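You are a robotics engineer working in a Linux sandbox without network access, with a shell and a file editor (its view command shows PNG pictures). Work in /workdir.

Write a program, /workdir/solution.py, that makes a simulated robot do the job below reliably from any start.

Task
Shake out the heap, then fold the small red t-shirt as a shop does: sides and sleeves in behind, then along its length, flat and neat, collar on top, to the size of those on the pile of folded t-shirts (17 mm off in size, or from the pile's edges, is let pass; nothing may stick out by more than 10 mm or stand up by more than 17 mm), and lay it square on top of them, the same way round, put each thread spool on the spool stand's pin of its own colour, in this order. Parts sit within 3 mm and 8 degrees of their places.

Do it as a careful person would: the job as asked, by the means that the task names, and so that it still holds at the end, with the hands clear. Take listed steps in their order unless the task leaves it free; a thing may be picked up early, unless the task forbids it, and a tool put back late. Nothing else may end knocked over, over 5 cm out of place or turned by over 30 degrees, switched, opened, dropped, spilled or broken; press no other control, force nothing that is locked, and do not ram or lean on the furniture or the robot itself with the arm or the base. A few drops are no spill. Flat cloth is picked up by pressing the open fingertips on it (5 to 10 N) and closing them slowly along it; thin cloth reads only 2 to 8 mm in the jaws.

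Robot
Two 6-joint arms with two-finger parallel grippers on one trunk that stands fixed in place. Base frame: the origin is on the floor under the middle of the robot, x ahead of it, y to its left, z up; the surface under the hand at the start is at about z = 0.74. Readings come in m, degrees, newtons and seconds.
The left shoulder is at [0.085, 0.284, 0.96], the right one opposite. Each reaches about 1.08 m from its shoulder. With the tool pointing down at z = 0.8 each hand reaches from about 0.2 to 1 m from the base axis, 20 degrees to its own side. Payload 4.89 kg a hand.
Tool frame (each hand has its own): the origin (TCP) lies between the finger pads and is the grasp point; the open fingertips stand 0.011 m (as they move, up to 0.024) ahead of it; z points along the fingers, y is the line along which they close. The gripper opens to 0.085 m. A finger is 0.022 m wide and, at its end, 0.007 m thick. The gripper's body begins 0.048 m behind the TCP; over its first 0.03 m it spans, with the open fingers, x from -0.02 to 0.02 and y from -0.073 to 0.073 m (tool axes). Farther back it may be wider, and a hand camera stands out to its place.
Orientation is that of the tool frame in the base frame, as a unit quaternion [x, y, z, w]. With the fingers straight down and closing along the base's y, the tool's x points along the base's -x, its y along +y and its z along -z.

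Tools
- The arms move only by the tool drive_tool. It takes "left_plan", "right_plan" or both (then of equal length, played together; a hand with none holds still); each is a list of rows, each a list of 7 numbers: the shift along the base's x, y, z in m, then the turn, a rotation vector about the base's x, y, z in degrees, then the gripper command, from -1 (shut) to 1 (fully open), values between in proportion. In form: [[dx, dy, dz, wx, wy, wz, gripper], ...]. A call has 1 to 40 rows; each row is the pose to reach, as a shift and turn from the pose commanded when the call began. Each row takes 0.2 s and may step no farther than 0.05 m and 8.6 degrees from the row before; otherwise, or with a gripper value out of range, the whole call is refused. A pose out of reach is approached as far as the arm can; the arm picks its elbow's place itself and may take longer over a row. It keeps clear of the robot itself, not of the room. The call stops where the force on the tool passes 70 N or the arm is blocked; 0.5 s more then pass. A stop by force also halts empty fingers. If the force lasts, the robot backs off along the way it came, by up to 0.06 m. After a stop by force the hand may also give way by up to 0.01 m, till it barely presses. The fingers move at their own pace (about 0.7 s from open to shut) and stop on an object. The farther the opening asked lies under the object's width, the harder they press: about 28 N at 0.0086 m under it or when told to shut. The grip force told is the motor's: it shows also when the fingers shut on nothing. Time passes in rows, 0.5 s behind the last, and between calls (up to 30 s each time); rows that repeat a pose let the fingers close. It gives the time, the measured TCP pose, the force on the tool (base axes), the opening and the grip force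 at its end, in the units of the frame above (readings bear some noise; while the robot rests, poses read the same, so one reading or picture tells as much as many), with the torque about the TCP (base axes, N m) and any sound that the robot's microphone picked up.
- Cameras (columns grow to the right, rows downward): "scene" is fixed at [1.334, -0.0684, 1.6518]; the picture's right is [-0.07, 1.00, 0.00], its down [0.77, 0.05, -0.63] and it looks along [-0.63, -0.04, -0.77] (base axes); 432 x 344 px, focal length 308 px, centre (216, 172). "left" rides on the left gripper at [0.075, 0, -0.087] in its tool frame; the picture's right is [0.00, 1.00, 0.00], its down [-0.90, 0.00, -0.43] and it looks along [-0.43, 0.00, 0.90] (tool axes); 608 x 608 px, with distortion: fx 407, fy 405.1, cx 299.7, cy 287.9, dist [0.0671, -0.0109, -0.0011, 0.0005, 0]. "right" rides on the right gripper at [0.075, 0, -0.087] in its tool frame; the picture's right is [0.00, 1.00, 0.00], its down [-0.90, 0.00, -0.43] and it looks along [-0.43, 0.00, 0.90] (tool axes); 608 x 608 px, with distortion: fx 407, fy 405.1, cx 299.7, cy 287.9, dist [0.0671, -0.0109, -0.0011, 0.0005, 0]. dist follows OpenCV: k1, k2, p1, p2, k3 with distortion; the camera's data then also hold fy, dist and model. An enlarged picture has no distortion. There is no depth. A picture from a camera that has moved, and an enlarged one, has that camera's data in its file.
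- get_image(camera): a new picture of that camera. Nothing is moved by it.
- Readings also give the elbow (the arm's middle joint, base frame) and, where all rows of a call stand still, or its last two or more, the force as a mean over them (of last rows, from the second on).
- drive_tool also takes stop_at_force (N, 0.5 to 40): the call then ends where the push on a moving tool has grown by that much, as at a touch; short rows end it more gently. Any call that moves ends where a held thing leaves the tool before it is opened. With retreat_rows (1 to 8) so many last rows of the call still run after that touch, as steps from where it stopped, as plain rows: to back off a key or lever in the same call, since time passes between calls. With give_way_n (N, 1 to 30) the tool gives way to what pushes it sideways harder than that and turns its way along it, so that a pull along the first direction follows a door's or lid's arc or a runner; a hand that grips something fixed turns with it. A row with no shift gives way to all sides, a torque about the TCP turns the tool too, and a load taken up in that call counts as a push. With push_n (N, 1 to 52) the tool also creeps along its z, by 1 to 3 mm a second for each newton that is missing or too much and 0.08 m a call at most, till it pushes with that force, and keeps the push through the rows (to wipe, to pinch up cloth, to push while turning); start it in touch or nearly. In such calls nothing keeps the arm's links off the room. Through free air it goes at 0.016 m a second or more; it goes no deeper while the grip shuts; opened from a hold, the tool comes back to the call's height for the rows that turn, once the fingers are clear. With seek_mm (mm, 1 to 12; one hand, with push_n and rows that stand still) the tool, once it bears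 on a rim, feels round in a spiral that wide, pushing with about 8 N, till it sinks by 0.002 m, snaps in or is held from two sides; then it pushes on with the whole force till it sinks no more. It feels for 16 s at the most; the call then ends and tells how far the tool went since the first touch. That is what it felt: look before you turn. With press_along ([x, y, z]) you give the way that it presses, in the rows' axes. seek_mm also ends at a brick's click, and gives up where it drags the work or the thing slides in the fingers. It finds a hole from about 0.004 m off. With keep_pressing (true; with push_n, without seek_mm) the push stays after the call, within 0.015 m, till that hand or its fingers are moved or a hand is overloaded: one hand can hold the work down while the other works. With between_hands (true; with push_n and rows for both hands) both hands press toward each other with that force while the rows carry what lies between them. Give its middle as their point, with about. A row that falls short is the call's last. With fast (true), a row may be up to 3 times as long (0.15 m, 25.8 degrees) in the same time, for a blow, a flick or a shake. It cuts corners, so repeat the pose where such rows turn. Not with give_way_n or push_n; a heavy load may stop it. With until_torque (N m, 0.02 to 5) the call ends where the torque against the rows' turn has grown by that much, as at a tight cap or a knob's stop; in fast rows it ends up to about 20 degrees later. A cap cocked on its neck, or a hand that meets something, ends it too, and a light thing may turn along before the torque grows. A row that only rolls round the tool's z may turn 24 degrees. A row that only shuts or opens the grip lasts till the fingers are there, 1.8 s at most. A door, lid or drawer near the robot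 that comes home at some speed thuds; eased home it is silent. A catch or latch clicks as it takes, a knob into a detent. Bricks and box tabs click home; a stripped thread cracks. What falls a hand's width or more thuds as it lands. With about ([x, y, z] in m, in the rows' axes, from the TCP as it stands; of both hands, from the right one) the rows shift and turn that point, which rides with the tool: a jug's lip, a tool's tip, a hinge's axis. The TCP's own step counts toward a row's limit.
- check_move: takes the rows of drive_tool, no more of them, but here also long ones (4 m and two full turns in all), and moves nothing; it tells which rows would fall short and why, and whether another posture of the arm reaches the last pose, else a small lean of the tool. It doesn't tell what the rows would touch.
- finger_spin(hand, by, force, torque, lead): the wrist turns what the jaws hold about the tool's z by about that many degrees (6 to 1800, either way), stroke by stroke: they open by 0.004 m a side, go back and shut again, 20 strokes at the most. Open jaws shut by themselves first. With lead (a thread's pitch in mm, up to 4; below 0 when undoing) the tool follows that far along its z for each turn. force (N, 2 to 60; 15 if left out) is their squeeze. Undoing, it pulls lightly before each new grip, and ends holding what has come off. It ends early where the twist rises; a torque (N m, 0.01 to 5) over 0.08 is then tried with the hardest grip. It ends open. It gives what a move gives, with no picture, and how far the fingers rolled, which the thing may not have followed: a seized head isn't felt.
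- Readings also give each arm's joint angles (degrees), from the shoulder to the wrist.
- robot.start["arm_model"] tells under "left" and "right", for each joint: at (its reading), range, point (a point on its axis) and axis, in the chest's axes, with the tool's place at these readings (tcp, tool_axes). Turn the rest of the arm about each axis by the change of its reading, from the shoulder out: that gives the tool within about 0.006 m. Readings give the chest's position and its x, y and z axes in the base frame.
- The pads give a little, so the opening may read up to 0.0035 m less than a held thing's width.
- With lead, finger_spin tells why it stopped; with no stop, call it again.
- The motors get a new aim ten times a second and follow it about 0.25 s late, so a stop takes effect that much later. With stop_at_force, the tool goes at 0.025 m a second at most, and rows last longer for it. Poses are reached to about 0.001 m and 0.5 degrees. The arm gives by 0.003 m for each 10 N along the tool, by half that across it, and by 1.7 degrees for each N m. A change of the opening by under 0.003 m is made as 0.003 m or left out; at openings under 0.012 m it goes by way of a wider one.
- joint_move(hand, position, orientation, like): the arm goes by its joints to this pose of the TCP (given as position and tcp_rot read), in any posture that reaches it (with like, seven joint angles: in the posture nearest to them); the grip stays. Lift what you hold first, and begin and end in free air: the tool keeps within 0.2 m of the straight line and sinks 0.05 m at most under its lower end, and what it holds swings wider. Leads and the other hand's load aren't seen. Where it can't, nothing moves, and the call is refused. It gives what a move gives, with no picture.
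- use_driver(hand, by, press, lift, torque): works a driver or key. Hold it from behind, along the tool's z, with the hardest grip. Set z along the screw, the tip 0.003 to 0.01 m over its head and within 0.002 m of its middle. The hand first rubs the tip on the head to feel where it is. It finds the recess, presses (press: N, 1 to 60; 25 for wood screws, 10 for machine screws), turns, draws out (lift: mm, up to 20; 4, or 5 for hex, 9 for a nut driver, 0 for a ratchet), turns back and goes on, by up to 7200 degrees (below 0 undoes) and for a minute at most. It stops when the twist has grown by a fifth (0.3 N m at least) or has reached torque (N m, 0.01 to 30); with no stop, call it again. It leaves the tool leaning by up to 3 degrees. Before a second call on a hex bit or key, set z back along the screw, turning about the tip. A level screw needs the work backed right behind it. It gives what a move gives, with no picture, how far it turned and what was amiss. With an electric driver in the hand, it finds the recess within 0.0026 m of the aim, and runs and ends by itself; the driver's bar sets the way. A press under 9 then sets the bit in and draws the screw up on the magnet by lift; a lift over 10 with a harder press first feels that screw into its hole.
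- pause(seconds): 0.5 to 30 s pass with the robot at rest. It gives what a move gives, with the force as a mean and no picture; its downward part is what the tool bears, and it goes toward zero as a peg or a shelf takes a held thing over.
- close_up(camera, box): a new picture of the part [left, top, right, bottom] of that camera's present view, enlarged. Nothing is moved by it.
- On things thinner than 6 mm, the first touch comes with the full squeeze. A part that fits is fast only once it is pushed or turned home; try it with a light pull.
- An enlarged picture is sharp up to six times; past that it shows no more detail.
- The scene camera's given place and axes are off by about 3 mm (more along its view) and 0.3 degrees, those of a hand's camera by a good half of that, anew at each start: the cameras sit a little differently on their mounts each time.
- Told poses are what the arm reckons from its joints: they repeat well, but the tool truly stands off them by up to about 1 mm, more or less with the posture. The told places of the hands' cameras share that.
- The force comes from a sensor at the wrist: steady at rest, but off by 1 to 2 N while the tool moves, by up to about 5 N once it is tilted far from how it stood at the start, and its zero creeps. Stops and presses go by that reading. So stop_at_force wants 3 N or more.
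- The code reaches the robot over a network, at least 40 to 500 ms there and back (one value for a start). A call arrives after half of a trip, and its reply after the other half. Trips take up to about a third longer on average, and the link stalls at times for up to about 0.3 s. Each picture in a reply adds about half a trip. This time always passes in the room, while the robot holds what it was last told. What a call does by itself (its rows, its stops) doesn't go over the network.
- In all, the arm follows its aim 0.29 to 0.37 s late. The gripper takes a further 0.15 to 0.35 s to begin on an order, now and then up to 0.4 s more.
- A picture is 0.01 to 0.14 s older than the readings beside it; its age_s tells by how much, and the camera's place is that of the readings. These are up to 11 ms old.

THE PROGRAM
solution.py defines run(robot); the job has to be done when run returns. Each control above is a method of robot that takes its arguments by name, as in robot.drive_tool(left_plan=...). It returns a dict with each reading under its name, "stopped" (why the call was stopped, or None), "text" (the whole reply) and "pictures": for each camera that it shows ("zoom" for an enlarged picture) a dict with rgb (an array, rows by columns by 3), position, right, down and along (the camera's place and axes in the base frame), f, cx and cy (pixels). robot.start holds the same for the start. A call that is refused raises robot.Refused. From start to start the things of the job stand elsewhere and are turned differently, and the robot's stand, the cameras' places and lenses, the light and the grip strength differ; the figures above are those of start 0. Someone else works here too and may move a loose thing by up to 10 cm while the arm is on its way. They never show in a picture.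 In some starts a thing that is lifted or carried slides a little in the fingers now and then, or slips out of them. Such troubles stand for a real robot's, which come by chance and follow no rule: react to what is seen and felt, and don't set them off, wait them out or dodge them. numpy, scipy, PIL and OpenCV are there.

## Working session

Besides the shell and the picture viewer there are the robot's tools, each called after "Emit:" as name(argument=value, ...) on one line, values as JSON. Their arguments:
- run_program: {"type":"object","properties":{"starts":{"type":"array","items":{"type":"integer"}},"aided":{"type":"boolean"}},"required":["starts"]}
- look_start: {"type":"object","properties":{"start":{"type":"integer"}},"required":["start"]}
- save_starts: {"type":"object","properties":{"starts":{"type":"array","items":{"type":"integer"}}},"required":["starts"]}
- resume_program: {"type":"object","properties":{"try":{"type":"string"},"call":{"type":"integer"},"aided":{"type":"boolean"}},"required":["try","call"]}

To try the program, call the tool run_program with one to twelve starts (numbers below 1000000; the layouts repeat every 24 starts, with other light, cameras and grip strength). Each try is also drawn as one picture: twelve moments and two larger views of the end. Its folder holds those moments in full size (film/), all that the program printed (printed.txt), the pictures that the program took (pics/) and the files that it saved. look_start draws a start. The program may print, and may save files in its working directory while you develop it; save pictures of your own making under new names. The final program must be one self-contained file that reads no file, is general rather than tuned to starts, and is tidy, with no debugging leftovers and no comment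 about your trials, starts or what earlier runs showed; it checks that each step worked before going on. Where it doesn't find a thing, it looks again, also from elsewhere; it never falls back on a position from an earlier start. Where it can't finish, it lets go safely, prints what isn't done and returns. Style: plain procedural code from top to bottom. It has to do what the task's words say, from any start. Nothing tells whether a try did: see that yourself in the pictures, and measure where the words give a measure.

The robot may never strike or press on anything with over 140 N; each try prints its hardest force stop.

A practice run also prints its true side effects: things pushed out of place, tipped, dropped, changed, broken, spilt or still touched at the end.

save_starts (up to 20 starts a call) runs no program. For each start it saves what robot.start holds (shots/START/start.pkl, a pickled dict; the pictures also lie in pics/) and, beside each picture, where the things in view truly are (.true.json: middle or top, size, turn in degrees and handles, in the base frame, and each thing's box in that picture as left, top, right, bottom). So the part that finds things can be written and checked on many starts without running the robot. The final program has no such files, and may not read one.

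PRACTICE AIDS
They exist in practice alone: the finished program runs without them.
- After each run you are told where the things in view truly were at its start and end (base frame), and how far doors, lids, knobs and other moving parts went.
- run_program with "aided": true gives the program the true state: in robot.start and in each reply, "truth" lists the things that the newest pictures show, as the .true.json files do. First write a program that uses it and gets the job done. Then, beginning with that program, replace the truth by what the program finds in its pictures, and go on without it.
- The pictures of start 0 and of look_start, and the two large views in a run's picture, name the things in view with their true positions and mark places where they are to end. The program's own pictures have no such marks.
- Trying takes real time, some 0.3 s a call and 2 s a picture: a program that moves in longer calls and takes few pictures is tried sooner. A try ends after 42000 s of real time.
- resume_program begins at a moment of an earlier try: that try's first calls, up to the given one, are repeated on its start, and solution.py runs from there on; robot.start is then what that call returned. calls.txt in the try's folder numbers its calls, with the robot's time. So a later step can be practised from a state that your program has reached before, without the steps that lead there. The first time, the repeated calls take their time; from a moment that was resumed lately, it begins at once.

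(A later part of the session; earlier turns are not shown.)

```bash
cd /workdir; cat dev/p2.py dev/harness.py dev/e6.py dev/mk.sh
```

```text
def wiping(hand, way, reach=0.03):
    """Poses that open the fingers and draw them off along way, over the edge that they held."""
    p, tip = aim[hand], tips(hand)
    off = in_reach(hand, tip[:2] + reach * np.asarray(way), tip[2] - 0.002, p[3], p[4:6] * 0.8, 0.016)
    return [moved(p, width=0.016), off, in_reach(hand, tip[:2] + reach * np.asarray(way), tip[2] + 0.06, p[3], p[4:6] * 0.6, 0.016)]


def straight(points):
    """Middle and direction of the line that most of the points lie on."""
    vx, vy, x, y = cv2.fitLine(points.astype(np.float32), cv2.DIST_L1, 0, 1e-4, 1e-4).ravel()
    return np.array([x, y], float), np.array([vx, vy], float) * np.sign(vx)


def measure(shirt):
    """Axes (u towards the hem, v to the left), and the corners of a shirt that lies collar nearest."""
    edge, u = shirt["edge"], np.array([1.0, 0.0])
    for _ in range(3):
        a, b = edge @ u, edge @ [-u[1], u[0]]
        body = (a > a.max() - 0.45 * np.ptp(a)) & (a < a.max() - 0.12 * np.ptp(a))
        sides = {hand: straight(edge[body & (SIDE[hand] * (b - b[body].mean()) > 0)]) for hand in HANDS}
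        u = unit(sides["left"][1] + sides["right"][1])
    v = np.array([-u[1], u[0]])
    middle = (sides["left"][0] + sides["right"][0]) / 2
    collar = middle + u * ((edge - middle) @ u).min()
    upper = edge[(edge - collar) @ u < 0.5 * np.ptp(edge @ u)]
    return {"u": u, "v": v, "collar": collar, "sides": sides, "length": np.ptp(edge @ u),
            "width": (sides["left"][0] - sides["right"][0]) @ v,
            "hem": {hand: edge[(edge @ (u + SIDE[hand] * v)).argmax()] for hand in HANDS},
            "cuff": {hand: upper[(upper @ (SIDE[hand] * v - 0.2 * u)).argmax()] for hand in HANDS}}


def top_edge(shirt, shape, offset):
    """The point of the shoulders' edge at this offset from the middle line."""
    edge = shirt["edge"] - shape["collar"]
    edge = edge[np.abs(edge @ shape["v"] - offset) < 0.004]
    return shape["collar"] + edge[(edge @ shape["u"]).argmin()]


def turning(hand, spot, start, end, height, t, lean):
    """The pose at share t of a fold that carries the cloth from start over to end."""
    half = np.linalg.norm(end - start) / 2
    slack = 1 - V.get("slack", 0.13) * np.sin(np.pi * t) ** 0.5 * (1 + 0.4 * np.sin(2 * np.pi * t) ** 2)
    xy = (start + end) / 2 + (start - end) / 2 * np.cos(np.pi * t) * slack
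    z = TABLE + 0.003 + half * np.sin(np.pi * t) * slack + height * t
    return in_reach(hand, xy, z, spot[3], spot[4:6] * (1 - t) + lean)


# ======================= development harness
import time as _time
V = {}
_B = {(705,290,994):0,(605,190,898):1,(505,390,798):2,(755,340,1033):3,(605,240,877):4,(505,390,797):5,(655,240,943):6,(505,290,772):7,(705,290,1026):8,(555,140,846):9,(605,340,926):10,(705,340,1000):11,(655,240,983):12,(655,390,929):13,(605,290,919):14,(705,290,1020):15,(705,290,1001):16,(505,390,778):17,(655,240,974):18,(655,240,946):19,(455,40,741):20,(655,340,980):21,(655,340,971):22,(505,390,815):23}


_COR = {0: [-0.345, 0.155], 1: [-0.405, 0.055], 2: [-0.245, 0.305], 3: [-0.275, 0.195], 4: [-0.375, 0.115], 5: [-0.215, 0.245], 6: [-0.345, 0.115], 7: [-0.315, 0.145], 8: [-0.285, 0.145], 9: [-0.455, -0.005], 10: [-0.245, 0.195], 11: [-0.305, 0.205], 12: [-0.385, 0.105], 13: [-0.165, 0.305], 14: [-0.345, 0.155], 15: [-0.325, 0.155], 16: [-0.295, 0.155], 17: [-0.245, 0.255], 18: [-0.365, 0.155], 19: [-0.365, 0.115], 20: [-0.555, -0.085], 21: [-0.285, 0.205], 22: [-0.285, 0.255], 23: [-0.205, 0.245]}


def log(*words):
    with open("log.txt", "a") as f:
        print(*words, file=f)


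class Spy:
    def __init__(s, r):
        s.r, s.start, s.Refused, s.n, s.truth = r, r.start, r.Refused, 0, r.start.get("truth")

    def __getattr__(s, name):
        def call(**kw):
            t0 = _time.time()
            out = getattr(s.r, name)(**kw)
            s.n += 1
            msg = "#%d %s t=%s real=%.0f" % (s.n, name, out.get("time_s"), _time.time() - t0)
            if name == "drive_tool":
                msg += " rows=%d" % len(kw.get("left_plan") or kw.get("right_plan"))
                for h in HANDS:
                    if h + "_plan" in kw:
                        msg += " %s%s w=%.4f F=%s" % (h[0], out[h + "_position"], out[h + "_width"], out[h + "_contact_force"])
                extra = [l for l in out["text"].split("\n") if not l.startswith(("left_", "right_", "chest", "time_s", "left joints", "right joints"))]
                msg += " " + " ".join(extra)[:300]
            else:
                msg += " " + str(kw)[:80]
                if name not in ("get_image", "close_up"):
                    msg += " -> " + " ".join(l for l in out["text"].split("\n") if not l.startswith(("left_", "right_", "chest", "time_s")))[:600] + " keys " + str(list(out) if name == "check_move" else "")
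            if name == "get_image" and out.get("truth"):
                s.truth = out["truth"]
                for x in out["truth"]:
                    if "red t-" in x["name"]:
                        msg += "\n   TRUTH own %s neck %s open %s top %s corners %s" % (x["own_corners"], x["neck"], x["lies_open"], x["top_z"], x["corners"])
            log(msg)
            return out
        return call


def layout(r):
    t = r.start.get("truth")
    if not t:
        return None
    try:
        b = [x for x in t if "board" in x["name"]][0]["centre"]
        c = [x for x in t if "red t-" in x["name"]][0]["centre"]
    except IndexError:
        return None
    return _B.get((round(b[0] * 1000), round(b[1] * 1000), round(c[0] * 1000)))


def true_shirt():
    return [x for x in robot.truth if "red t-" in x["name"]][0]


def peek(tag, centre, half=0.3):
    pic = robot.start["pictures"]["scene"]
    c = np.array(centre, float)
    uv = project(pic, c)
    r = half * pic["f"] / ((c - pic["position"]) @ pic["along"])
    box = [max(0, uv[0] - r), max(0, uv[1] - 0.8 * r), min(432, uv[0] + r), min(344, uv[1] + 0.8 * r)]
    try:
        z = robot.close_up(camera="scene", box=[int(b) for b in box])["pictures"]["zoom"]
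        cv2.imwrite("k_%s.png" % tag, z["rgb"][..., ::-1])
    except robot.Refused as e:
        log("peek refused", e)


def keep(tag, view, marks=()):
    im = view["rgb"].copy()
    im[~view["seen"]] //= 2
    for m in marks:
        q = (np.asarray(m[:2]) - view["origin"]) / view["res"]
        cv2.circle(im, (int(q[1]), int(q[0])), 4, (0, 0, 255), 1)
    cv2.imwrite("k_%s.png" % tag, im[..., ::-1])


def setup(r):
    global robot
    robot = Spy(r)
    note(r.start)
    for hand in HANDS:
        aim[hand] = measured(hand)
        if aim[hand][6] < 0.013:
            aim[hand][6] = 0.0
        base[hand] = np.array(r.start["chest position"]) + np.array([0.06, 0.42 * SIDE[hand], 0])


def run(r):
    setup(r)
    L = layout(r)
    k = [0, 1, 2, 3, 4, 5, 7, 8, 9, 10, 13, 20].index(L)
    V.update(close=2, delta=[0, 30, 50][k % 3], over=k // 3 % 2 == 0, half=0.15 if k < 6 else 0.17, slide=k % 2 == 0, two=L in (2, 5), pat=k % 4 < 2)
    log("layout", L, V)
    b = [x for x in r.start["truth"] if "board" in x["name"]][0]["centre"]
    near = b[0] - 0.225
    lo, hi = _COR[L]
    yc = (lo + hi) / 2
    cx = max(near + 0.025, 0.35)
    room = find_table()
    away = pose((0.45, max(yc + 0.42, 0.25)), 1.05)
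    move({"left": away})

    def see(tag, x=None, h=0.54, y=None):
        c = (cx + 0.19 if x is None else x, yc if y is None else y)
        move({"left": away, "right": viewing("right", c, h)})
        s = see_shirt(picture("right"), c, room)
        keep(tag, s)
        return s

    shirt = look_at_shirt("right", room["heap"], room, 0.40)
    a, bb = farthest_tips(shirt, 0.014)
    yaw = bearing(a - base["right"][:2])
    p = reaching("right", a, TABLE + 0.002, [yaw], 0.035)
    move({"right": moved(p, dz=0.14)})
    log("held", pinch({"right": p}))
    goal = np.array([min(near + 0.40, 0.85), yc + 0.10])
    mid = np.array([a[0] - 0.02, a[1] + 0.18])
    path = [moved(aim["right"], dz=0.015), in_reach("right", mid, TABLE + 0.02, yaw), in_reach("right", goal, TABLE + 0.01, yaw)]
    together({"right": path + [path[-1]] + letting_go(path[-1], rise=0.12)})
    shirt = look_at_shirt("right", goal + [0.04, -0.11], room, 0.40)
    a, bb = farthest_tips(shirt, 0.014)
    keep("1dragged", shirt, [a, bb])
    spots = {"left": reaching("left", a, TABLE + 0.002, [bearing(bb - a)], 0.035), "right": reaching("right", bb, TABLE + 0.002, [bearing(a - bb)], 0.035)}
    move({h: moved(p, dz=0.14) for h, p in spots.items()})
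    log("held", pinch(spots))
    x = min(cx + 0.3, 0.8)
    together({h: [moved(aim[h], dz=0.04), p] for h, p in abreast(x, yc, TABLE + 0.35, 0.36).items()})
    move(abreast(x, yc, TABLE + 0.35, 0.47), step=0.01, stop_at_force=3.5)
    gap = tips("left")[1] - tips("right")[1] - 0.012
    narrow = min(gap, hi - lo - 0.06)
    shake(x, yc, TABLE + 0.35, gap)
    pts = [(cx + 0.35, 0.31, gap), (cx + 0.31, 0.285, gap)] + [(cx + 0.26 - 0.23 * t, 0.01 + 0.25 * (1 - t), gap if t < 0.6 else narrow) for t in np.linspace(0, 1, 6)]
    paths = both([abreast(x, yc, TABLE + h, g) for x, h, g in pts])
    together({h: p + [p[-1]] + letting_go(p[-1]) for h, p in paths.items()})
    shirt = see("3laid", h=0.48)

    a, bb = hem_corners(shirt)
    v = unit(a - bb)
    u = np.array([v[1], -v[0]])
    pa, pb = a - 0.022 * v - 0.010 * u, bb + 0.022 * v - 0.010 * u
    spots = {"left": reaching("left", pa, TABLE + 0.001, [bearing(-v)], 0.03), "right": reaching("right", pb, TABLE + 0.001, [bearing(v)], 0.03)}
    move({h: moved(p, dz=0.1) for h, p in spots.items()})
    log("held", pinch(spots))
    gap = np.linalg.norm(pa - pb) + 0.003
    x0 = max(cx - 0.12, 0.24)
    h0 = 0.27 if near > 0.37 else 0.385
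    x0 = near - 0.06 if near > 0.37 else x0
    together(both([abreast(cx + 0.2, yc, TABLE + 0.2, gap), abreast(cx + 0.05, yc, TABLE + 0.43, gap), abreast(x0, yc, TABLE + 0.43, gap), abreast(x0, yc, TABLE + h0, gap)]))
    end = cx + 0.395
    ts = np.linspace(0, 1, 7)[1:]
    together(both([abreast(x0 + (end - x0) * min(1, 1.1 * t - 0.1 * t ** 4), yc, TABLE + 0.012 + (h0 - 0.012) * (1 - t) * (1 + 0.35 * t), gap, -30 * t) for t in ts]), 0.14, fast=True)
    together({h: wiping(h, (1, 0)) for h in HANDS})
    shirt = see("4flat")

    shape = measure(shirt)
    u, v = shape["u"], shape["v"]
    pts = {h: top_edge(shirt, shape, SIDE[h] * V["half"]) + 0.009 * u for h in HANDS}
    spots = {h: reaching(h, pts[h], TABLE + 0.001, [bearing(u) - 90 * SIDE[h] + 15 * SIDE[h] * 0], 0.03) for h in HANDS}
    move({h: moved(p, dz=0.1) for h, p in spots.items()})
    log("held", pinch(spots))
    way = [(0.04, 0.06, 0.3), (0.12, 0.15, 1), (0.21, 0.20, 1)] + [(0.30, 0.17, 1), (0.30, 0.17, 1), (0.23, 0.195, 1)] * V["over"] + [(0.19, 0.17, 1), (0.15, 0.135, 0.8), (0.11, 0.095, 0.4), (0.07, 0.06, 0), (0.03, 0.03, 0), (-0.008, 0.012, 0)]
    paths = {h: [in_reach(h, pts[h] + d * u + SIDE[h] * 0.003 * v, TABLE + z, spots[h][3] - SIDE[h] * V["delta"] * w, 36 * np.clip(1.2 - d / 0.1, 0, 1) * u * (j > 3)) for j, (d, z, w) in enumerate(way)] for h in HANDS}
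    n = 6 if V["over"] else 3
    together({h: p[:n] for h, p in paths.items()})
    peek("5hang", (cx + 0.2, yc, 0.83), 0.27)
    together({h: p[n:] for h, p in paths.items()})
    together({h: wiping(h, -u) for h in HANDS})
    shirt = see("6flat")

    W = 0.172

    def side_fold(shirt, own, other):
        s = SIDE[own]
        shape = measure(shirt)
        u, v, o = shape["u"], shape["v"], shape["collar"]
        log("shape", {k: shape[k] for k in ("length", "width")}, "u", bearing(u), "cuff", {h: np.round([(c - o) @ u, (c - o) @ v], 3) for h, c in shape["cuff"].items()})
        if s > 0:
            crease = o + W / 2 * v
        else:
            e = shirt["edge"]
            a, b = (e - o) @ u, (e - o) @ v
            crease, u = straight(e[(a > 0.05) & (a < a.max() - 0.04) & (b > b.max() - 0.06)])
            v = np.array([-u[1], u[0]])
            crease = crease - (W + 0.004) * v
        starts = {other: shape["cuff"][own] + 0.005 * u - s * 0.014 * v, own: shape["hem"][own] - 0.018 * u - s * 0.008 * v}
        keep("7spots%d" % s, shirt, list(starts.values()))
        ends = {h: p - 2 * ((p - crease) @ v) * v for h, p in starts.items()}
        spots = {h: reaching(h, p, TABLE + 0.001, [bearing(u)], 0.028) for h, p in starts.items()}
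        height = {other: 0.013 if s > 0 else 0.02, own: 0.013}
        at = lambda h, t, lean: turning(h, spots[h], starts[h], ends[h], height[h], t, s * lean * v)
        move({other: moved(spots[other], dz=0.08), own: pose(starts[own] + s * 0.16 * v - 0.08 * u, 1.0)})
        log("held", pinch({other: spots[other]}))
        together({other: [at(other, 0.05, 5), in_reach(other, starts[other] - s * 0.05 * v, TABLE + 0.05, spots[other][3], s * 32 * v)]})
        move({own: moved(spots[own], dz=0.06)})
        log("held", pinch({own: spots[own]}))
        ts = np.linspace(0, 1, 10)[1:]
        first = aim[other].copy()
        paths = {own: [at(own, t, 38 * t) for t in ts], other: [at(other, max(t, 0.2), 32 + 6 * t) for t in ts]}
        paths["left" if s < 0 else "right"][0] = (first + paths[other][1]) / 2
        if not together(paths):
            log("SHORT")
        peek("7fold%d" % s, (cx + 0.19, yc, 0.75), 0.27)
        together({h: wiping(h, -s * v) for h in HANDS})
        together({h: [in_reach(h, tips(h)[:2] + (h == own) * s * 0.2 * v, 0.92, aim[h][3])] for h in HANDS})
        return shape

    shape = side_fold(shirt, "left", "right")
    shirt = see("8one")
    u, v, o = shape["u"], shape["v"], shape["collar"]
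    shift = 0.06
    while o[1] + 0.09 + shift < hi - 0.012 and not reachable("left", tips_at(shape["cuff"]["right"] + [0, shift], TABLE, 0, (0, 0), 0.03)):
        shift += 0.01
    log("shift", shift)
    e = shirt["edge"]
    def left_edge(a):
        q = e[np.abs((e - o) @ u - a) < 0.004]
        return q[(q @ v).argmax()]
    if V["slide"]:
        pts = {"left": left_edge(0.33) - 0.03 * v, "right": left_edge(0.09) - 0.03 * v}
        spots = {h: in_reach(h, p, TABLE + 0.022, 0, (0, 0), 0.0) for h, p in pts.items()}
        move({h: moved(p, dz=0.06) for h, p in spots.items()})
        move(spots)
        play({h: [spots[h]] * 4 for h in HANDS}, push_n=4)
        play({h: line(aim[h], moved(aim[h], dy=shift), 0.015) for h in HANDS}, push_n=4)
        move({h: moved(aim[h], dz=0.08) for h in HANDS})
    else:
        pts = {"left": left_edge(0.34) - 0.008 * v, "right": left_edge(0.08) - 0.008 * v}
        spots = {h: reaching(h, p, TABLE + 0.002, [bearing(u)], 0.03) for h, p in pts.items()}
        move({h: moved(p, dz=0.08) for h, p in spots.items()})
        log("held", pinch(spots))
        together({h: [moved(aim[h], dz=0.01), in_reach(h, pts[h] + [0, shift], TABLE + 0.012, spots[h][3], (0, -12))] for h in HANDS})
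        together({h: wiping(h, (0, 1), 0.02) for h in HANDS})
    shirt = see("9shifted", y=yc + shift - 0.06)
    side_fold(shirt, "right", "left")
    yc += shift
    strip = see("Astrip", h=0.5)

    shape = measure(strip)
    u, v, o = shape["u"], shape["v"], shape["collar"]
    log("strip", shape["length"], shape["width"])
    fold = 0.221
    starts = {h: shape["hem"][h] - SIDE[h] * 0.022 * v - 0.009 * u for h in HANDS}
    ends = {h: p - (2 * ((p - o) @ u - fold) + 0.004) * u for h, p in starts.items()}
    spots = {}
    for h in HANDS:
        spots[h] = reaching(h, starts[h], TABLE + 0.0015, [bearing(u) - 90 * SIDE[h]], 0.03)
        if np.hypot(*spots[h][4:6]) < 12:
            spots[h] = tips_at(starts[h], TABLE + 0.0005, spots[h][3], -SIDE[h] * 12 * v, 0.03)
    move({h: moved(p, dz=0.08) for h, p in spots.items()})
    log("held", pinch(spots))
    together({h: [turning(h, spots[h], starts[h], ends[h], 0.026, t, t * (35 * u - SIDE[h] * 14 * v)) for t in np.linspace(0, 1, 12)[1:]] for h in HANDS})
    peek("Bfold", (cx + 0.15, yc, 0.75), 0.22)
    together({h: wiping(h, -u) for h in HANDS})
    packet = see("Cpacket", cx + 0.11, 0.42)

    def pat(centre, u, top, n=10):
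        v = np.array([-u[1], u[0]])
        for a in (-0.085, -0.03, 0.03, 0.085):
            p = in_reach("right", centre + a * u, top + 0.065, bearing(u), (0, 0), OPEN)
            move({"right": p})
            move({"right": moved(p, dz=-0.025)})
            move({"right": moved(p, dz=-0.062)}, stop_at_force=n)
            log("pat z", round(tips("right")[2] - top, 4), force("right"))
            move({"right": p})

    if V["pat"]:
        pat(packet["points"].mean(0), u, TABLE)
        packet = see("Dpatted", cx + 0.11, 0.42)
    pts = np.c_[(packet["points"] - o) @ u, (packet["points"] - o) @ v]
    top, bottom = np.percentile(pts[:, 0], [0.7, 99.5])
    sides = np.percentile(pts[pts[:, 0] > bottom - 0.08][:, 1], [99, 1])
    log("packet", bottom - top, sides[0] - sides[1])
    px, py, pa = _PILE[str(L)]
    up, vp = along(pa), along(pa + 90)
    hands = HANDS if V["two"] else ("right",)
    offs = {h: SIDE[h] * 0.065 * V["two"] for h in hands}
    vee = {h: -SIDE[h] * 16.0 * V["two"] for h in hands}
    yaw = {h: -90 * SIDE[h] if V["two"] else -90 for h in hands}
    spots = {h: in_reach(h, o + (bottom - 0.016) * u + (sides.mean() + offs[h]) * v, TABLE + 0.006, bearing(u) + yaw[h], -22 * u + vee[h] * v, 0.055) for h in hands}
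    for h in hands:
        spots[h][2] += 0.0275 * np.sin(np.radians(abs(spots[h][4:6] @ u))) - 0.003 - 0.011 * np.sin(np.radians(np.hypot(*spots[h][4:6]))) * (not V["two"])
    move({h: moved(p, dz=0.08) for h, p in spots.items()})
    log("held", pinch(spots))
    together({h: [in_reach(h, tips(h)[:2] - 0.05 * u, TABLE + 0.12, aim[h][3], -15 * u + vee[h] * v), in_reach(h, tips(h)[:2] - 0.12 * u, TABLE + 0.31, aim[h][3], vee[h] * v)] for h in hands})
    peek("Ehang", (*tips("right")[:2], 0.92), 0.2)
    end = np.array([px, py]) - 0.096 * up
    way = [(0.27, 0.27), (0.27, 0.215), (0.22, 0.195), (0.17, 0.16), (0.125, 0.12), (0.08, 0.075), (0.04, 0.04), (0.015, 0.022), (0, 0.016)]
    paths = {h: [in_reach(h, end + s * up + offs[h] * vp, 0.782 + z, pa + yaw[h], 35 * min(1, j / 6) * up + vee[h] * vp) for j, (s, z) in enumerate(way)] for h in hands}
    together({h: p[:1] + p[:1] * 2 for h, p in paths.items()})
    together({h: p[1:] for h, p in paths.items()})
    peek("Flaid", (px, py, 0.79), 0.2)
    together({h: [moved(aim[h], width=0.03), moved(aim[h], *(-0.035 * up), 0.006, 0.03), moved(aim[h], *(-0.05 * up), 0.08, 0.03)] for h in hands})
    move({"left": away, "right": viewing("right", (px, py), 0.4)})
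    keep("Gtop", top_view(picture("right"), (px, py), 0.2, 0.805))
    peek("Hend", (px, py, 0.79), 0.2)
    pat(np.array([px, py]), up, 0.782)
    move({"right": viewing("right", (px, py), 0.4)})
    keep("Itop", top_view(picture("right"), (px, py), 0.2, 0.805))
    peek("Jend", (px, py, 0.79), 0.2)
cd /workdir; (cat dev/p0.py dev/p1.py dev/p2.py dev/harness.py; echo "_PILE = $(cat dev/piles.json)"; cat dev/$1.py) > solution.py
```

Emit:
run_program(starts=[0,1,2,3,4,5,7,8,9,10,13,20], aided=true)

```text
start 0: the program ran to its end; ended at 275 s after 126 calls; force stops 0; side effects: none; picture: runs/009_start0/film.png
truly, at the start (base frame, m): small red t-shirt middle [0.994, -0.391, 0.772], its own corners (two of the hem, then the upper outer ends) [[0.917, -0.371, 0.741], [0.988, -0.386, 0.741], [1.011, -0.5, 0.741], [0.964, -0.301, 0.741]], the middle of its top edge [1.067, -0.438, 0.745], 21% lying open; red thread spool middle [0.55, 0.305, 0.767], turned 8.0 degrees; orange thread spool middle [0.67, 0.172, 0.752], turned 2.0 degrees; yellow thread spool middle [0.623, 0.346, 0.767], turned 90.0 degrees; green thread spool middle [0.582, 0.228, 0.767], turned 85.0 degrees; blue thread spool middle [0.568, 0.346, 0.767], turned 90.0 degrees; purple thread spool middle [0.677, 0.346, 0.767], turned 90.0 degrees; black thread spool middle [0.623, 0.29, 0.767], turned 90.0 degrees; grey sewing board middle [0.705, 0.29, 0.744], turned -90.0 degrees; spool stand middle [0.797, 0.29, 0.77], turned -90.0 degrees
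truly, at the end (base frame, m): small red t-shirt middle [0.66, -0.46, 0.795], its own corners (two of the hem, then the upper outer ends) [[0.765, -0.399, 0.783], [0.733, -0.473, 0.784], [0.699, -0.469, 0.795], [0.697, -0.515, 0.803]], the middle of its top edge [0.773, -0.494, 0.783], 27% lying open; red thread spool middle [0.55, 0.305, 0.767], turned 8.0 degrees; orange thread spool middle [0.67, 0.172, 0.752], turned 2.0 degrees; yellow thread spool middle [0.623, 0.346, 0.767], turned 90.0 degrees; green thread spool middle [0.582, 0.228, 0.767], turned 85.0 degrees; blue thread spool middle [0.568, 0.346, 0.767], turned 90.0 degrees; purple thread spool middle [0.677, 0.346, 0.767], turned 90.0 degrees; black thread spool middle [0.623, 0.29, 0.767], turned 90.0 degrees; folded t-shirt middle [0.664, -0.458, 0.771], turned -90.0 degrees; folded t-shirt middle [0.674, -0.455, 0.75], turned -92.0 degrees; grey sewing board middle [0.705, 0.29, 0.744], turned -90.0 degrees

start 1: the program ran to its end; ended at 302 s after 126 calls; force stops 0; side effects: none; picture: runs/009_start1/film.png
truly, at the start (base frame, m): small red t-shirt middle [0.898, -0.492, 0.772], its own corners (two of the hem, then the upper outer ends) [[0.82, -0.473, 0.741], [0.892, -0.487, 0.741], [0.916, -0.601, 0.741], [0.867, -0.402, 0.741]], the middle of its top edge [0.971, -0.538, 0.745], 21% lying open; red thread spool middle [0.468, 0.19, 0.767], turned 90.0 degrees; orange thread spool middle [0.621, 0.071, 0.758], turned -118.0 degrees; yellow thread spool middle [0.495, 0.262, 0.767], turned -133.0 degrees; green thread spool middle [0.449, 0.131, 0.767], turned 104.0 degrees; blue thread spool middle [0.445, 0.26, 0.767], turned -49.0 degrees; purple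 thread spool middle [0.577, 0.246, 0.767], turned 90.0 degrees; black thread spool middle [0.512, 0.16, 0.767], turned 68.0 degrees; spool stand middle [0.697, 0.19, 0.77], turned -90.0 degrees; grey sewing board middle [0.605, 0.19, 0.744], turned -90.0 degrees; folded t-shirt middle [0.537, -0.536, 0.771], turned -103.0 degrees; folded t-shirt middle [0.547, -0.537, 0.75], turned -105.0 degrees
truly, at the end (base frame, m): small red t-shirt middle [0.528, -0.537, 0.794], its own corners (two of the hem, then the upper outer ends) [[0.625, -0.542, 0.786], [0.612, -0.585, 0.786], [0.581, -0.47, 0.791], [0.555, -0.615, 0.8]], the middle of its top edge [0.64, -0.577, 0.783], 26% lying open; red thread spool middle [0.468, 0.19, 0.767], turned 90.0 degrees; orange thread spool middle [0.621, 0.071, 0.758], turned -118.0 degrees; yellow thread spool middle [0.495, 0.262, 0.767], turned -133.0 degrees; green thread spool middle [0.449, 0.131, 0.767], turned 104.0 degrees; blue thread spool middle [0.445, 0.26, 0.767], turned -49.0 degrees; purple thread spool middle [0.577, 0.246, 0.767], turned 90.0 degrees; black thread spool middle [0.512, 0.16, 0.767], turned 68.0 degrees; folded t-shirt middle [0.537, -0.536, 0.771], turned -103.0 degrees; folded t-shirt middle [0.547, -0.537, 0.75], turned -105.0 degrees; grey sewing board middle [0.605, 0.19, 0.744], turned -90.0 degrees; spool stand middle [0.697, 0.19, 0.77], turned -90.0 degrees

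start 2: the program ran to its end; ended at 232 s after 108 calls; force stops 0; side effects: none; picture: runs/009_start2/film.png
truly, at the start (base frame, m): small red t-shirt middle [0.798, -0.351, 0.772], its own corners (two of the hem, then the upper outer ends) [[0.724, -0.322, 0.741], [0.794, -0.345, 0.741], [0.803, -0.461, 0.741], [0.78, -0.258, 0.741]], the middle of its top edge [0.866, -0.406, 0.745], 20% lying open; red thread spool middle [0.346, 0.407, 0.767], turned -92.0 degrees; orange thread spool middle [0.477, 0.334, 0.767], turned 90.0 degrees; yellow thread spool middle [0.423, 0.446, 0.767], turned 90.0 degrees; green thread spool middle [0.311, 0.328, 0.752], turned -89.0 degrees; blue thread spool middle [0.345, 0.495, 0.752], turned 12.0 degrees; purple thread spool middle [0.477, 0.446, 0.767], turned 90.0 degrees; black thread spool middle [0.455, 0.378, 0.767], turned 111.0 degrees; spool stand middle [0.597, 0.39, 0.77], turned -90.0 degrees; grey sewing board middle [0.505, 0.39, 0.744], turned -90.0 degrees
truly, at the end (base frame, m): small red t-shirt middle [0.496, -0.35, 0.792], its own corners (two of the hem, then the upper outer ends) [[0.584, -0.271, 0.748], [0.544, -0.451, 0.792], [0.54, -0.32, 0.79], [0.599, -0.338, 0.783]], the middle of its top edge [0.61, -0.372, 0.778], 32% lying open; red thread spool middle [0.346, 0.407, 0.767], turned -92.0 degrees; orange thread spool middle [0.477, 0.334, 0.767], turned 90.0 degrees; yellow thread spool middle [0.423, 0.446, 0.767], turned 90.0 degrees; green thread spool middle [0.311, 0.328, 0.752], turned -89.0 degrees; blue thread spool middle [0.345, 0.495, 0.752], turned 12.0 degrees; purple thread spool middle [0.477, 0.446, 0.767], turned 90.0 degrees; black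 thread spool middle [0.455, 0.378, 0.767], turned 111.0 degrees; folded t-shirt middle [0.492, -0.361, 0.771], turned -95.0 degrees; folded t-shirt middle [0.502, -0.363, 0.75], turned -98.0 degrees; grey sewing board middle [0.505, 0.39, 0.744], turned -90.0 degrees; spool stand middle [0.597, 0.39, 0.77], turned -90.0 degrees

start 3: the program ran to its end; ended at 248 s after 108 calls; force stops 0; side effects: none; picture: runs/009_start3/film.png
truly, at the start (base frame, m): small red t-shirt middle [1.033, -0.452, 0.772], its own corners (two of the hem, then the upper outer ends) [[0.956, -0.433, 0.741], [1.027, -0.447, 0.741], [1.051, -0.561, 0.741], [1.003, -0.362, 0.741]], the middle of its top edge [1.106, -0.498, 0.745], 20% lying open; red thread spool middle [0.618, 0.34, 0.767], turned 90.0 degrees; orange thread spool middle [0.7, 0.211, 0.758], turned -24.0 degrees; yellow thread spool middle [0.687, 0.417, 0.767], turned -72.0 degrees; green thread spool middle [0.578, 0.25, 0.758], turned -122.0 degrees; blue thread spool middle [0.618, 0.396, 0.767], turned 90.0 degrees; purple thread spool middle [0.727, 0.396, 0.767], turned 90.0 degrees; black thread spool middle [0.673, 0.34, 0.767], turned 90.0 degrees; grey sewing board middle [0.755, 0.34, 0.744], turned -90.0 degrees; spool stand middle [0.847, 0.34, 0.77], turned -90.0 degrees; folded t-shirt middle [0.771, -0.403, 0.771], turned -81.0 degrees; folded t-shirt middle [0.782, -0.391, 0.75], turned -83.0 degrees
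truly, at the end (base frame, m): small red t-shirt middle [0.766, -0.405, 0.793], its own corners (two of the hem, then the upper outer ends) [[0.824, -0.366, 0.786], [0.821, -0.413, 0.786], [0.823, -0.334, 0.79], [0.83, -0.456, 0.792]], the middle of its top edge [0.891, -0.389, 0.764], 28% lying open; red thread spool middle [0.618, 0.34, 0.767], turned 90.0 degrees; orange thread spool middle [0.7, 0.211, 0.758], turned -24.0 degrees; yellow thread spool middle [0.687, 0.417, 0.767], turned -72.0 degrees; green thread spool middle [0.578, 0.25, 0.758], turned -122.0 degrees; blue thread spool middle [0.618, 0.396, 0.767], turned 90.0 degrees; purple thread spool middle [0.727, 0.396, 0.767], turned 90.0 degrees; black thread spool middle [0.673, 0.34, 0.767], turned 90.0 degrees; folded t-shirt middle [0.771, -0.403, 0.771], turned -81.0 degrees; folded t-shirt middle [0.782, -0.391, 0.75], turned -83.0 degrees; grey sewing board middle [0.755, 0.34, 0.744], turned -90.0 degrees

start 4: the program ran to its end; ended at 280 s after 126 calls; force stops 0; side effects: none; picture: runs/009_start4/film.png
truly, at the start (base frame, m): small red t-shirt middle [0.877, -0.44, 0.772], its own corners (two of the hem, then the upper outer ends) [[0.798, -0.43, 0.741], [0.871, -0.436, 0.741], [0.907, -0.547, 0.741], [0.837, -0.354, 0.741]], the middle of its top edge [0.955, -0.478, 0.745], 21% lying open; red thread spool middle [0.449, 0.214, 0.767], turned 82.0 degrees; orange thread spool middle [0.523, 0.13, 0.758], turned 138.0 degrees; yellow thread spool middle [0.523, 0.361, 0.752], turned -173.0 degrees; green thread spool middle [0.448, 0.169, 0.767], turned 11.0 degrees; blue thread spool middle [0.489, 0.345, 0.752], turned 171.0 degrees; purple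 thread spool middle [0.577, 0.296, 0.767], turned 90.0 degrees; black thread spool middle [0.507, 0.205, 0.767], turned 9.0 degrees; grey sewing board middle [0.605, 0.24, 0.744], turned -90.0 degrees; spool stand middle [0.697, 0.24, 0.77], turned -90.0 degrees; folded t-shirt middle [0.559, -0.503, 0.771], turned -100.0 degrees; folded t-shirt middle [0.569, -0.506, 0.75], turned -102.0 degrees
truly, at the end (base frame, m): small red t-shirt middle [0.546, -0.499, 0.795], its own corners (two of the hem, then the upper outer ends) [[0.634, -0.485, 0.786], [0.616, -0.585, 0.79], [0.573, -0.476, 0.799], [0.565, -0.576, 0.8]], the middle of its top edge [0.666, -0.525, 0.783], 27% lying open; red thread spool middle [0.449, 0.214, 0.767], turned 82.0 degrees; orange thread spool middle [0.523, 0.13, 0.758], turned 138.0 degrees; yellow thread spool middle [0.523, 0.361, 0.752], turned -173.0 degrees; green thread spool middle [0.448, 0.169, 0.767], turned 11.0 degrees; blue thread spool middle [0.489, 0.345, 0.752], turned 171.0 degrees; purple thread spool middle [0.577, 0.296, 0.767], turned 90.0 degrees; black thread spool middle [0.507, 0.205, 0.767], turned 9.0 degrees; folded t-shirt middle [0.559, -0.503, 0.771], turned -100.0 degrees; folded t-shirt middle [0.569, -0.506, 0.75], turned -102.0 degrees; grey sewing board middle [0.605, 0.24, 0.744], turned -90.0 degrees; spool stand middle [0.697, 0.24, 0.77], turned -90.0 degrees

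start 5: the program ran to its end; ended at 265 s after 126 calls; force stops 0; side effects: none; picture: runs/009_start5/film.png
truly, at the start (base frame, m): small red t-shirt middle [0.797, -0.331, 0.772], its own corners (two of the hem, then the upper outer ends) [[0.72, -0.311, 0.741], [0.791, -0.326, 0.741], [0.814, -0.44, 0.741], [0.767, -0.241, 0.741]], the middle of its top edge [0.87, -0.378, 0.745], 21% lying open; red thread spool middle [0.341, 0.349, 0.767], turned 38.0 degrees; orange thread spool middle [0.475, 0.268, 0.752], turned -11.0 degrees; yellow thread spool middle [0.423, 0.446, 0.767], turned 90.0 degrees; green thread spool middle [0.316, 0.28, 0.752], turned 130.0 degrees; blue thread spool middle [0.345, 0.465, 0.767], turned -18.0 degrees; purple thread spool middle [0.477, 0.446, 0.767], turned 90.0 degrees; black thread spool middle [0.423, 0.39, 0.767], turned 90.0 degrees; spool stand middle [0.597, 0.39, 0.77], turned -90.0 degrees; grey sewing board middle [0.505, 0.39, 0.744], turned -90.0 degrees; folded t-shirt middle [0.52, -0.34, 0.771], turned -81.0 degrees; folded t-shirt middle [0.531, -0.329, 0.75], turned -84.0 degrees
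truly, at the end (base frame, m): small red t-shirt middle [0.52, -0.345, 0.793], its own corners (two of the hem, then the upper outer ends) [[0.592, -0.288, 0.787], [0.606, -0.409, 0.787], [0.549, -0.301, 0.795], [0.571, -0.39, 0.802]], the middle of its top edge [0.636, -0.338, 0.781], 29% lying open; red thread spool middle [0.341, 0.349, 0.767], turned 38.0 degrees; orange thread spool middle [0.475, 0.268, 0.752], turned -11.0 degrees; yellow thread spool middle [0.423, 0.446, 0.767], turned 90.0 degrees; green thread spool middle [0.316, 0.28, 0.752], turned 130.0 degrees; blue thread spool middle [0.345, 0.465, 0.767], turned -18.0 degrees; purple thread spool middle [0.477, 0.446, 0.767], turned 90.0 degrees; black thread spool middle [0.423, 0.39, 0.767], turned 90.0 degrees; folded t-shirt middle [0.52, -0.34, 0.771], turned -81.0 degrees; folded t-shirt middle [0.531, -0.329, 0.75], turned -84.0 degrees; grey sewing board middle [0.505, 0.39, 0.744], turned -90.0 degrees; spool stand middle [0.597, 0.39, 0.77], turned -90.0 degrees

start 7: the program ran to its end; ended at 244 s after 108 calls; force stops 0; side effects: none; picture: runs/009_start7/film.png
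truly, at the start (base frame, m): small red t-shirt middle [0.772, -0.478, 0.772], its own corners (two of the hem, then the upper outer ends) [[0.693, -0.472, 0.741], [0.766, -0.474, 0.741], [0.808, -0.583, 0.741], [0.728, -0.395, 0.741]], the middle of its top edge [0.852, -0.512, 0.745], 21% lying open; red thread spool middle [0.385, 0.273, 0.767], turned -91.0 degrees; orange thread spool middle [0.554, 0.161, 0.758], turned -13.0 degrees; yellow thread spool middle [0.423, 0.346, 0.767], turned 90.0 degrees; green thread spool middle [0.377, 0.17, 0.752], turned -173.0 degrees; blue thread spool middle [0.346, 0.346, 0.767], turned -46.0 degrees; purple thread spool middle [0.477, 0.405, 0.752], turned 3.0 degrees; black thread spool middle [0.439, 0.275, 0.767], turned 169.0 degrees; spool stand middle [0.597, 0.29, 0.77], turned -90.0 degrees; grey sewing board middle [0.505, 0.29, 0.744], turned -90.0 degrees
truly, at the end (base frame, m): small red t-shirt middle [0.427, -0.443, 0.795], its own corners (two of the hem, then the upper outer ends) [[0.553, -0.454, 0.786], [0.495, -0.499, 0.791], [0.451, -0.401, 0.791], [0.416, -0.512, 0.798]], the middle of its top edge [0.53, -0.477, 0.784], 25% lying open; red thread spool middle [0.385, 0.273, 0.767], turned -91.0 degrees; orange thread spool middle [0.554, 0.161, 0.758], turned -13.0 degrees; yellow thread spool middle [0.423, 0.346, 0.767], turned 90.0 degrees; green thread spool middle [0.377, 0.17, 0.752], turned -173.0 degrees; blue thread spool middle [0.346, 0.346, 0.767], turned -46.0 degrees; purple thread spool middle [0.477, 0.405, 0.752], turned 3.0 degrees; black thread spool middle [0.439, 0.275, 0.767], turned 169.0 degrees; folded t-shirt middle [0.449, -0.45, 0.771], turned -108.0 degrees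; folded t-shirt middle [0.459, -0.448, 0.75], turned -111.0 degrees; grey sewing board middle [0.505, 0.29, 0.744], turned -90.0 degrees; spool stand middle [0.597, 0.29, 0.77], turned -90.0 degrees

start 8: the program ran to its end; ended at 281 s after 108 calls; force stops 0; side effects: none; picture: runs/009_start8/film.png
truly, at the start (base frame, m): small red t-shirt middle [1.026, -0.41, 0.772], its own corners (two of the hem, then the upper outer ends) [[0.951, -0.437, 0.741], [1.019, -0.409, 0.741], [1.101, -0.491, 0.741], [0.952, -0.351, 0.741]], the middle of its top edge [1.113, -0.409, 0.745], 20% lying open; red thread spool middle [0.546, 0.28, 0.767], turned 31.0 degrees; orange thread spool middle [0.682, 0.164, 0.758], turned -25.0 degrees; yellow thread spool middle [0.632, 0.368, 0.767], turned -9.0 degrees; green thread spool middle [0.541, 0.213, 0.767], turned 66.0 degrees; blue thread spool middle [0.564, 0.333, 0.767], turned 93.0 degrees; purple thread spool middle [0.677, 0.346, 0.767], turned 90.0 degrees; black thread spool middle [0.622, 0.269, 0.767], turned 128.0 degrees; grey sewing board middle [0.705, 0.29, 0.744], turned -90.0 degrees; spool stand middle [0.797, 0.29, 0.77], turned -90.0 degrees; folded t-shirt middle [0.666, -0.422, 0.771], turned -107.0 degrees; folded t-shirt middle [0.675, -0.421, 0.75], turned -109.0 degrees
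truly, at the end (base frame, m): small red t-shirt middle [0.659, -0.419, 0.794], its own corners (two of the hem, then the upper outer ends) [[0.721, -0.403, 0.791], [0.694, -0.453, 0.794], [0.734, -0.375, 0.793], [0.693, -0.483, 0.802]], the middle of its top edge [0.777, -0.471, 0.78], 28% lying open; red thread spool middle [0.546, 0.28, 0.767], turned 31.0 degrees; orange thread spool middle [0.682, 0.164, 0.758], turned -25.0 degrees; yellow thread spool middle [0.632, 0.368, 0.767], turned -9.0 degrees; green thread spool middle [0.541, 0.213, 0.767], turned 66.0 degrees; blue thread spool middle [0.564, 0.333, 0.767], turned 93.0 degrees; purple thread spool middle [0.677, 0.346, 0.767], turned 90.0 degrees; black thread spool middle [0.622, 0.269, 0.767], turned 128.0 degrees; folded t-shirt middle [0.666, -0.422, 0.771], turned -107.0 degrees; folded t-shirt middle [0.675, -0.421, 0.75], turned -109.0 degrees; grey sewing board middle [0.705, 0.29, 0.744], turned -90.0 degrees

start 9: the program ran to its end; ended at 265 s after 126 calls; force stops 0; side effects: none; picture: runs/009_start9/film.png
truly, at the start (base frame, m): small red t-shirt middle [0.846, -0.639, 0.772], its own corners (two of the hem, then the upper outer ends) [[0.767, -0.635, 0.741], [0.84, -0.635, 0.741], [0.884, -0.743, 0.741], [0.8, -0.557, 0.741]], the middle of its top edge [0.927, -0.671, 0.745], 21% lying open; red thread spool middle [0.36, 0.137, 0.752], turned 94.0 degrees; orange thread spool middle [0.579, 0.014, 0.758], turned 126.0 degrees; yellow thread spool middle [0.473, 0.196, 0.767], turned 90.0 degrees; green thread spool middle [0.404, 0.089, 0.767], turned -138.0 degrees; blue thread spool middle [0.415, 0.224, 0.767], turned -48.0 degrees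; purple thread spool middle [0.527, 0.196, 0.767], turned 90.0 degrees; black thread spool middle [0.484, 0.112, 0.767], turned -101.0 degrees; grey sewing board middle [0.555, 0.14, 0.744], turned -90.0 degrees; spool stand middle [0.647, 0.14, 0.77], turned -90.0 degrees
truly, at the end (base frame, m): small red t-shirt middle [0.512, -0.61, 0.796], its own corners (two of the hem, then the upper outer ends) [[0.55, -0.565, 0.791], [0.562, -0.585, 0.787], [0.538, -0.526, 0.788], [0.595, -0.627, 0.792]], the middle of its top edge [0.636, -0.579, 0.781], 27% lying open; red thread spool middle [0.36, 0.137, 0.752], turned 94.0 degrees; orange thread spool middle [0.579, 0.014, 0.758], turned 126.0 degrees; yellow thread spool middle [0.473, 0.196, 0.767], turned 90.0 degrees; green thread spool middle [0.404, 0.089, 0.767], turned -138.0 degrees; blue thread spool middle [0.415, 0.224, 0.767], turned -48.0 degrees; purple thread spool middle [0.527, 0.196, 0.767], turned 90.0 degrees; black thread spool middle [0.484, 0.112, 0.767], turned -101.0 degrees; folded t-shirt middle [0.52, -0.608, 0.771], turned -66.0 degrees; folded t-shirt middle [0.528, -0.601, 0.75], turned -69.0 degrees; grey sewing board middle [0.555, 0.14, 0.744], turned -90.0 degrees; spool stand middle [0.647, 0.14, 0.77], turned -90.0 degrees

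start 10: the program ran to its end; ended at 270 s after 126 calls; force stops 0; side effects: none; picture: runs/009_start10/film.png
truly, at the start (base frame, m): small red t-shirt middle [0.926, -0.414, 0.772], its own corners (two of the hem, then the upper outer ends) [[0.848, -0.427, 0.741], [0.919, -0.412, 0.741], [0.985, -0.508, 0.741], [0.864, -0.343, 0.741]], the middle of its top edge [1.012, -0.429, 0.745], 21% lying open; red thread spool middle [0.468, 0.34, 0.767], turned 90.0 degrees; orange thread spool middle [0.517, 0.215, 0.758], turned 126.0 degrees; yellow thread spool middle [0.523, 0.455, 0.752], turned -170.0 degrees; green thread spool middle [0.43, 0.222, 0.752], turned -18.0 degrees; blue thread spool middle [0.481, 0.398, 0.767], turned -97.0 degrees; purple thread spool middle [0.577, 0.396, 0.767], turned 90.0 degrees; black thread spool middle [0.514, 0.29, 0.767], turned -142.0 degrees; grey sewing board middle [0.605, 0.34, 0.744], turned -90.0 degrees; spool stand middle [0.697, 0.34, 0.77], turned -90.0 degrees; folded t-shirt middle [0.577, -0.367, 0.771], turned -82.0 degrees; folded t-shirt middle [0.589, -0.357, 0.75], turned -85.0 degrees
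truly, at the end (base frame, m): small red t-shirt middle [0.577, -0.374, 0.795], its own corners (two of the hem, then the upper outer ends) [[0.684, -0.296, 0.783], [0.644, -0.403, 0.789], [0.622, -0.313, 0.799], [0.634, -0.442, 0.799]], the middle of its top edge [0.691, -0.371, 0.782], 26% lying open; red thread spool middle [0.468, 0.34, 0.767], turned 90.0 degrees; orange thread spool middle [0.517, 0.215, 0.758], turned 126.0 degrees; yellow thread spool middle [0.523, 0.455, 0.752], turned -170.0 degrees; green thread spool middle [0.43, 0.222, 0.752], turned -18.0 degrees; blue thread spool middle [0.481, 0.398, 0.767], turned -97.0 degrees; purple thread spool middle [0.577, 0.396, 0.767], turned 90.0 degrees; black thread spool middle [0.514, 0.29, 0.767], turned -142.0 degrees; folded t-shirt middle [0.577, -0.367, 0.771], turned -82.0 degrees; folded t-shirt middle [0.589, -0.357, 0.75], turned -85.0 degrees; grey sewing board middle [0.605, 0.34, 0.744], turned -90.0 degrees; spool stand middle [0.697, 0.34, 0.77], turned -90.0 degrees

start 13: the program ran to its end; ended at 273 s after 108 calls; force stops 0; side effects: none; picture: runs/009_start13/film.png
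truly, at the start (base frame, m): small red t-shirt middle [0.929, -0.276, 0.772], its own corners (two of the hem, then the upper outer ends) [[0.851, -0.262, 0.741], [0.923, -0.271, 0.741], [0.954, -0.384, 0.741], [0.894, -0.189, 0.741]], the middle of its top edge [1.006, -0.318, 0.745], 21% lying open; red thread spool middle [0.528, 0.39, 0.767], turned 23.0 degrees; orange thread spool middle [0.627, 0.334, 0.767], turned 90.0 degrees; yellow thread spool middle [0.588, 0.466, 0.767], turned 94.0 degrees; green thread spool middle [0.518, 0.334, 0.767], turned 90.0 degrees; blue thread spool middle [0.456, 0.467, 0.752], turned 97.0 degrees; purple thread spool middle [0.627, 0.446, 0.767], turned 90.0 degrees; black thread spool middle [0.573, 0.39, 0.767], turned 90.0 degrees; grey sewing board middle [0.655, 0.39, 0.744], turned -90.0 degrees; spool stand middle [0.747, 0.39, 0.77], turned -90.0 degrees; folded t-shirt middle [0.655, -0.317, 0.771], turned -119.0 degrees; folded t-shirt middle [0.663, -0.314, 0.75], turned -122.0 degrees
truly, at the end (base frame, m): small red t-shirt middle [0.653, -0.312, 0.797], its own corners (two of the hem, then the upper outer ends) [[0.741, -0.316, 0.783], [0.669, -0.359, 0.79], [0.722, -0.262, 0.795], [0.678, -0.376, 0.787]], the middle of its top edge [0.74, -0.404, 0.781], 26% lying open; red thread spool middle [0.527, 0.386, 0.767], turned 24.0 degrees; orange thread spool middle [0.627, 0.331, 0.767], turned 91.0 degrees; yellow thread spool middle [0.586, 0.463, 0.767], turned 95.0 degrees; green thread spool middle [0.518, 0.33, 0.767], turned 91.0 degrees; blue thread spool middle [0.456, 0.467, 0.752], turned 97.0 degrees; purple thread spool middle [0.625, 0.443, 0.767], turned 91.0 degrees; black thread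 spool middle [0.572, 0.387, 0.767], turned 91.0 degrees; folded t-shirt middle [0.655, -0.317, 0.771], turned -119.0 degrees; folded t-shirt middle [0.663, -0.314, 0.75], turned -122.0 degrees; grey sewing board middle [0.654, 0.388, 0.744], turned -89.0 degrees; spool stand middle [0.746, 0.389, 0.77], turned -89.0 degrees

start 20: the program ran to its end; ended at 238 s after 108 calls; force stops 0; side effects: none; picture: runs/009_start20/film.png
truly, at the start (base frame, m): small red t-shirt middle [0.741, -0.751, 0.772], its own corners (two of the hem, then the upper outer ends) [[0.667, -0.779, 0.741], [0.734, -0.75, 0.741], [0.818, -0.831, 0.741], [0.666, -0.694, 0.741]], the middle of its top edge [0.828, -0.748, 0.745], 21% lying open; red thread spool middle [0.318, 0.04, 0.767], turned 90.0 degrees; orange thread spool middle [0.506, -0.071, 0.758], turned -130.0 degrees; yellow thread spool middle [0.373, 0.096, 0.767], turned 90.0 degrees; green thread spool middle [0.291, -0.012, 0.767], turned 158.0 degrees; blue thread spool middle [0.311, 0.109, 0.767], turned -151.0 degrees; purple thread spool middle [0.427, 0.096, 0.767], turned 90.0 degrees; black thread spool middle [0.407, 0.048, 0.767], turned -8.0 degrees; spool stand middle [0.547, 0.04, 0.77], turned -90.0 degrees; grey sewing board middle [0.455, 0.04, 0.744], turned -90.0 degrees; folded t-shirt middle [0.39, -0.686, 0.771], turned -76.0 degrees; folded t-shirt middle [0.4, -0.673, 0.75], turned -79.0 degrees
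truly, at the end (base frame, m): small red t-shirt middle [0.378, -0.688, 0.796], its own corners (two of the hem, then the upper outer ends) [[0.445, -0.651, 0.783], [0.461, -0.714, 0.784], [0.402, -0.635, 0.798], [0.445, -0.747, 0.8]], the middle of its top edge [0.487, -0.651, 0.791], 26% lying open; red thread spool middle [0.318, 0.04, 0.767], turned 90.0 degrees; orange thread spool middle [0.506, -0.071, 0.758], turned -130.0 degrees; yellow thread spool middle [0.373, 0.096, 0.767], turned 90.0 degrees; green thread spool middle [0.291, -0.012, 0.767], turned 158.0 degrees; blue thread spool middle [0.311, 0.109, 0.767], turned -151.0 degrees; purple thread spool middle [0.427, 0.096, 0.767], turned 90.0 degrees; black thread spool middle [0.407, 0.048, 0.767], turned -8.0 degrees; folded t-shirt middle [0.39, -0.686, 0.771], turned -76.0 degrees; folded t-shirt middle [0.4, -0.673, 0.75], turned -79.0 degrees; grey sewing board middle [0.455, 0.04, 0.744], turned -90.0 degrees; spool stand middle [0.547, 0.04, 0.77], turned -90.0 degrees
```

```bash
cd /workdir; cat dev/grid.py; ls runs/009_start0; python3 dev/grid.py 009 Gtop,Hend 6 300
```

```text
import sys,glob,cv2,numpy as np,re
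# grid.py run tag cols size [crop]
run,tags,cols,size=sys.argv[1],sys.argv[2].split(','),int(sys.argv[3]),int(sys.argv[4])
crop=float(sys.argv[5]) if len(sys.argv)>5 else 1
only=sys.argv[6].split(',') if len(sys.argv)>6 else None
ims=[]
for d in sorted(glob.glob(f'runs/{run}_*'),key=lambda d:int(re.findall(r'\d+',d)[-1])):
    s=re.findall(r'\d+',d)[-1]
    if only and s not in only: continue
    for t in tags:
        fs=sorted(glob.glob(f'{d}/k_{t}.png')) or [None]
        for f in fs:
            c=np.zeros((size,size,3),np.uint8); hh=1
            if f:
                im=cv2.imread(f); h,w=im.shape[:2]
                if h==w and crop<1: m=int(h*(1-crop)/2); im=im[m:h-m,m:w-m]; h,w=im.shape[:2]
                k=size/max(h,w); im=cv2.resize(im,(int(w*k),int(h*k)),interpolation=cv2.INTER_AREA); c[:im.shape[0],:im.shape[1]]=im; hh=im.shape[0]
            cv2.putText(c,s+' '+(f.split('k_')[-1][:-4] if f else t),(3,15),0,0.5,(0,255,255),1); ims.append((c,hh))
while len(ims)%cols: ims.append((np.zeros((size,size,3),np.uint8),1))
cv2.imwrite('view/m.png',np.vstack([np.hstack([x[0][:max(y[1] for y in ims[i:i+cols])] for x in ims[i:i+cols]]) for i in range(0,len(ims),cols)]))
calls.txt
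film
film.png
k_1dragged.png
k_3laid.png
k_4flat.png
k_5hang.png
k_6flat.png
k_7fold-1.png
k_7fold1.png
k_7spots-1.png
k_7spots1.png
k_8one.png
k_9shifted.png
k_Astrip.png
k_Bfold.png
k_Cpacket.png
k_Dpatted.png
k_Ehang.png
k_Flaid.png
k_Gtop.png
k_Hend.png
k_Itop.png
k_Jend.png
log.txt
pics
printed.txt
solution.py
```

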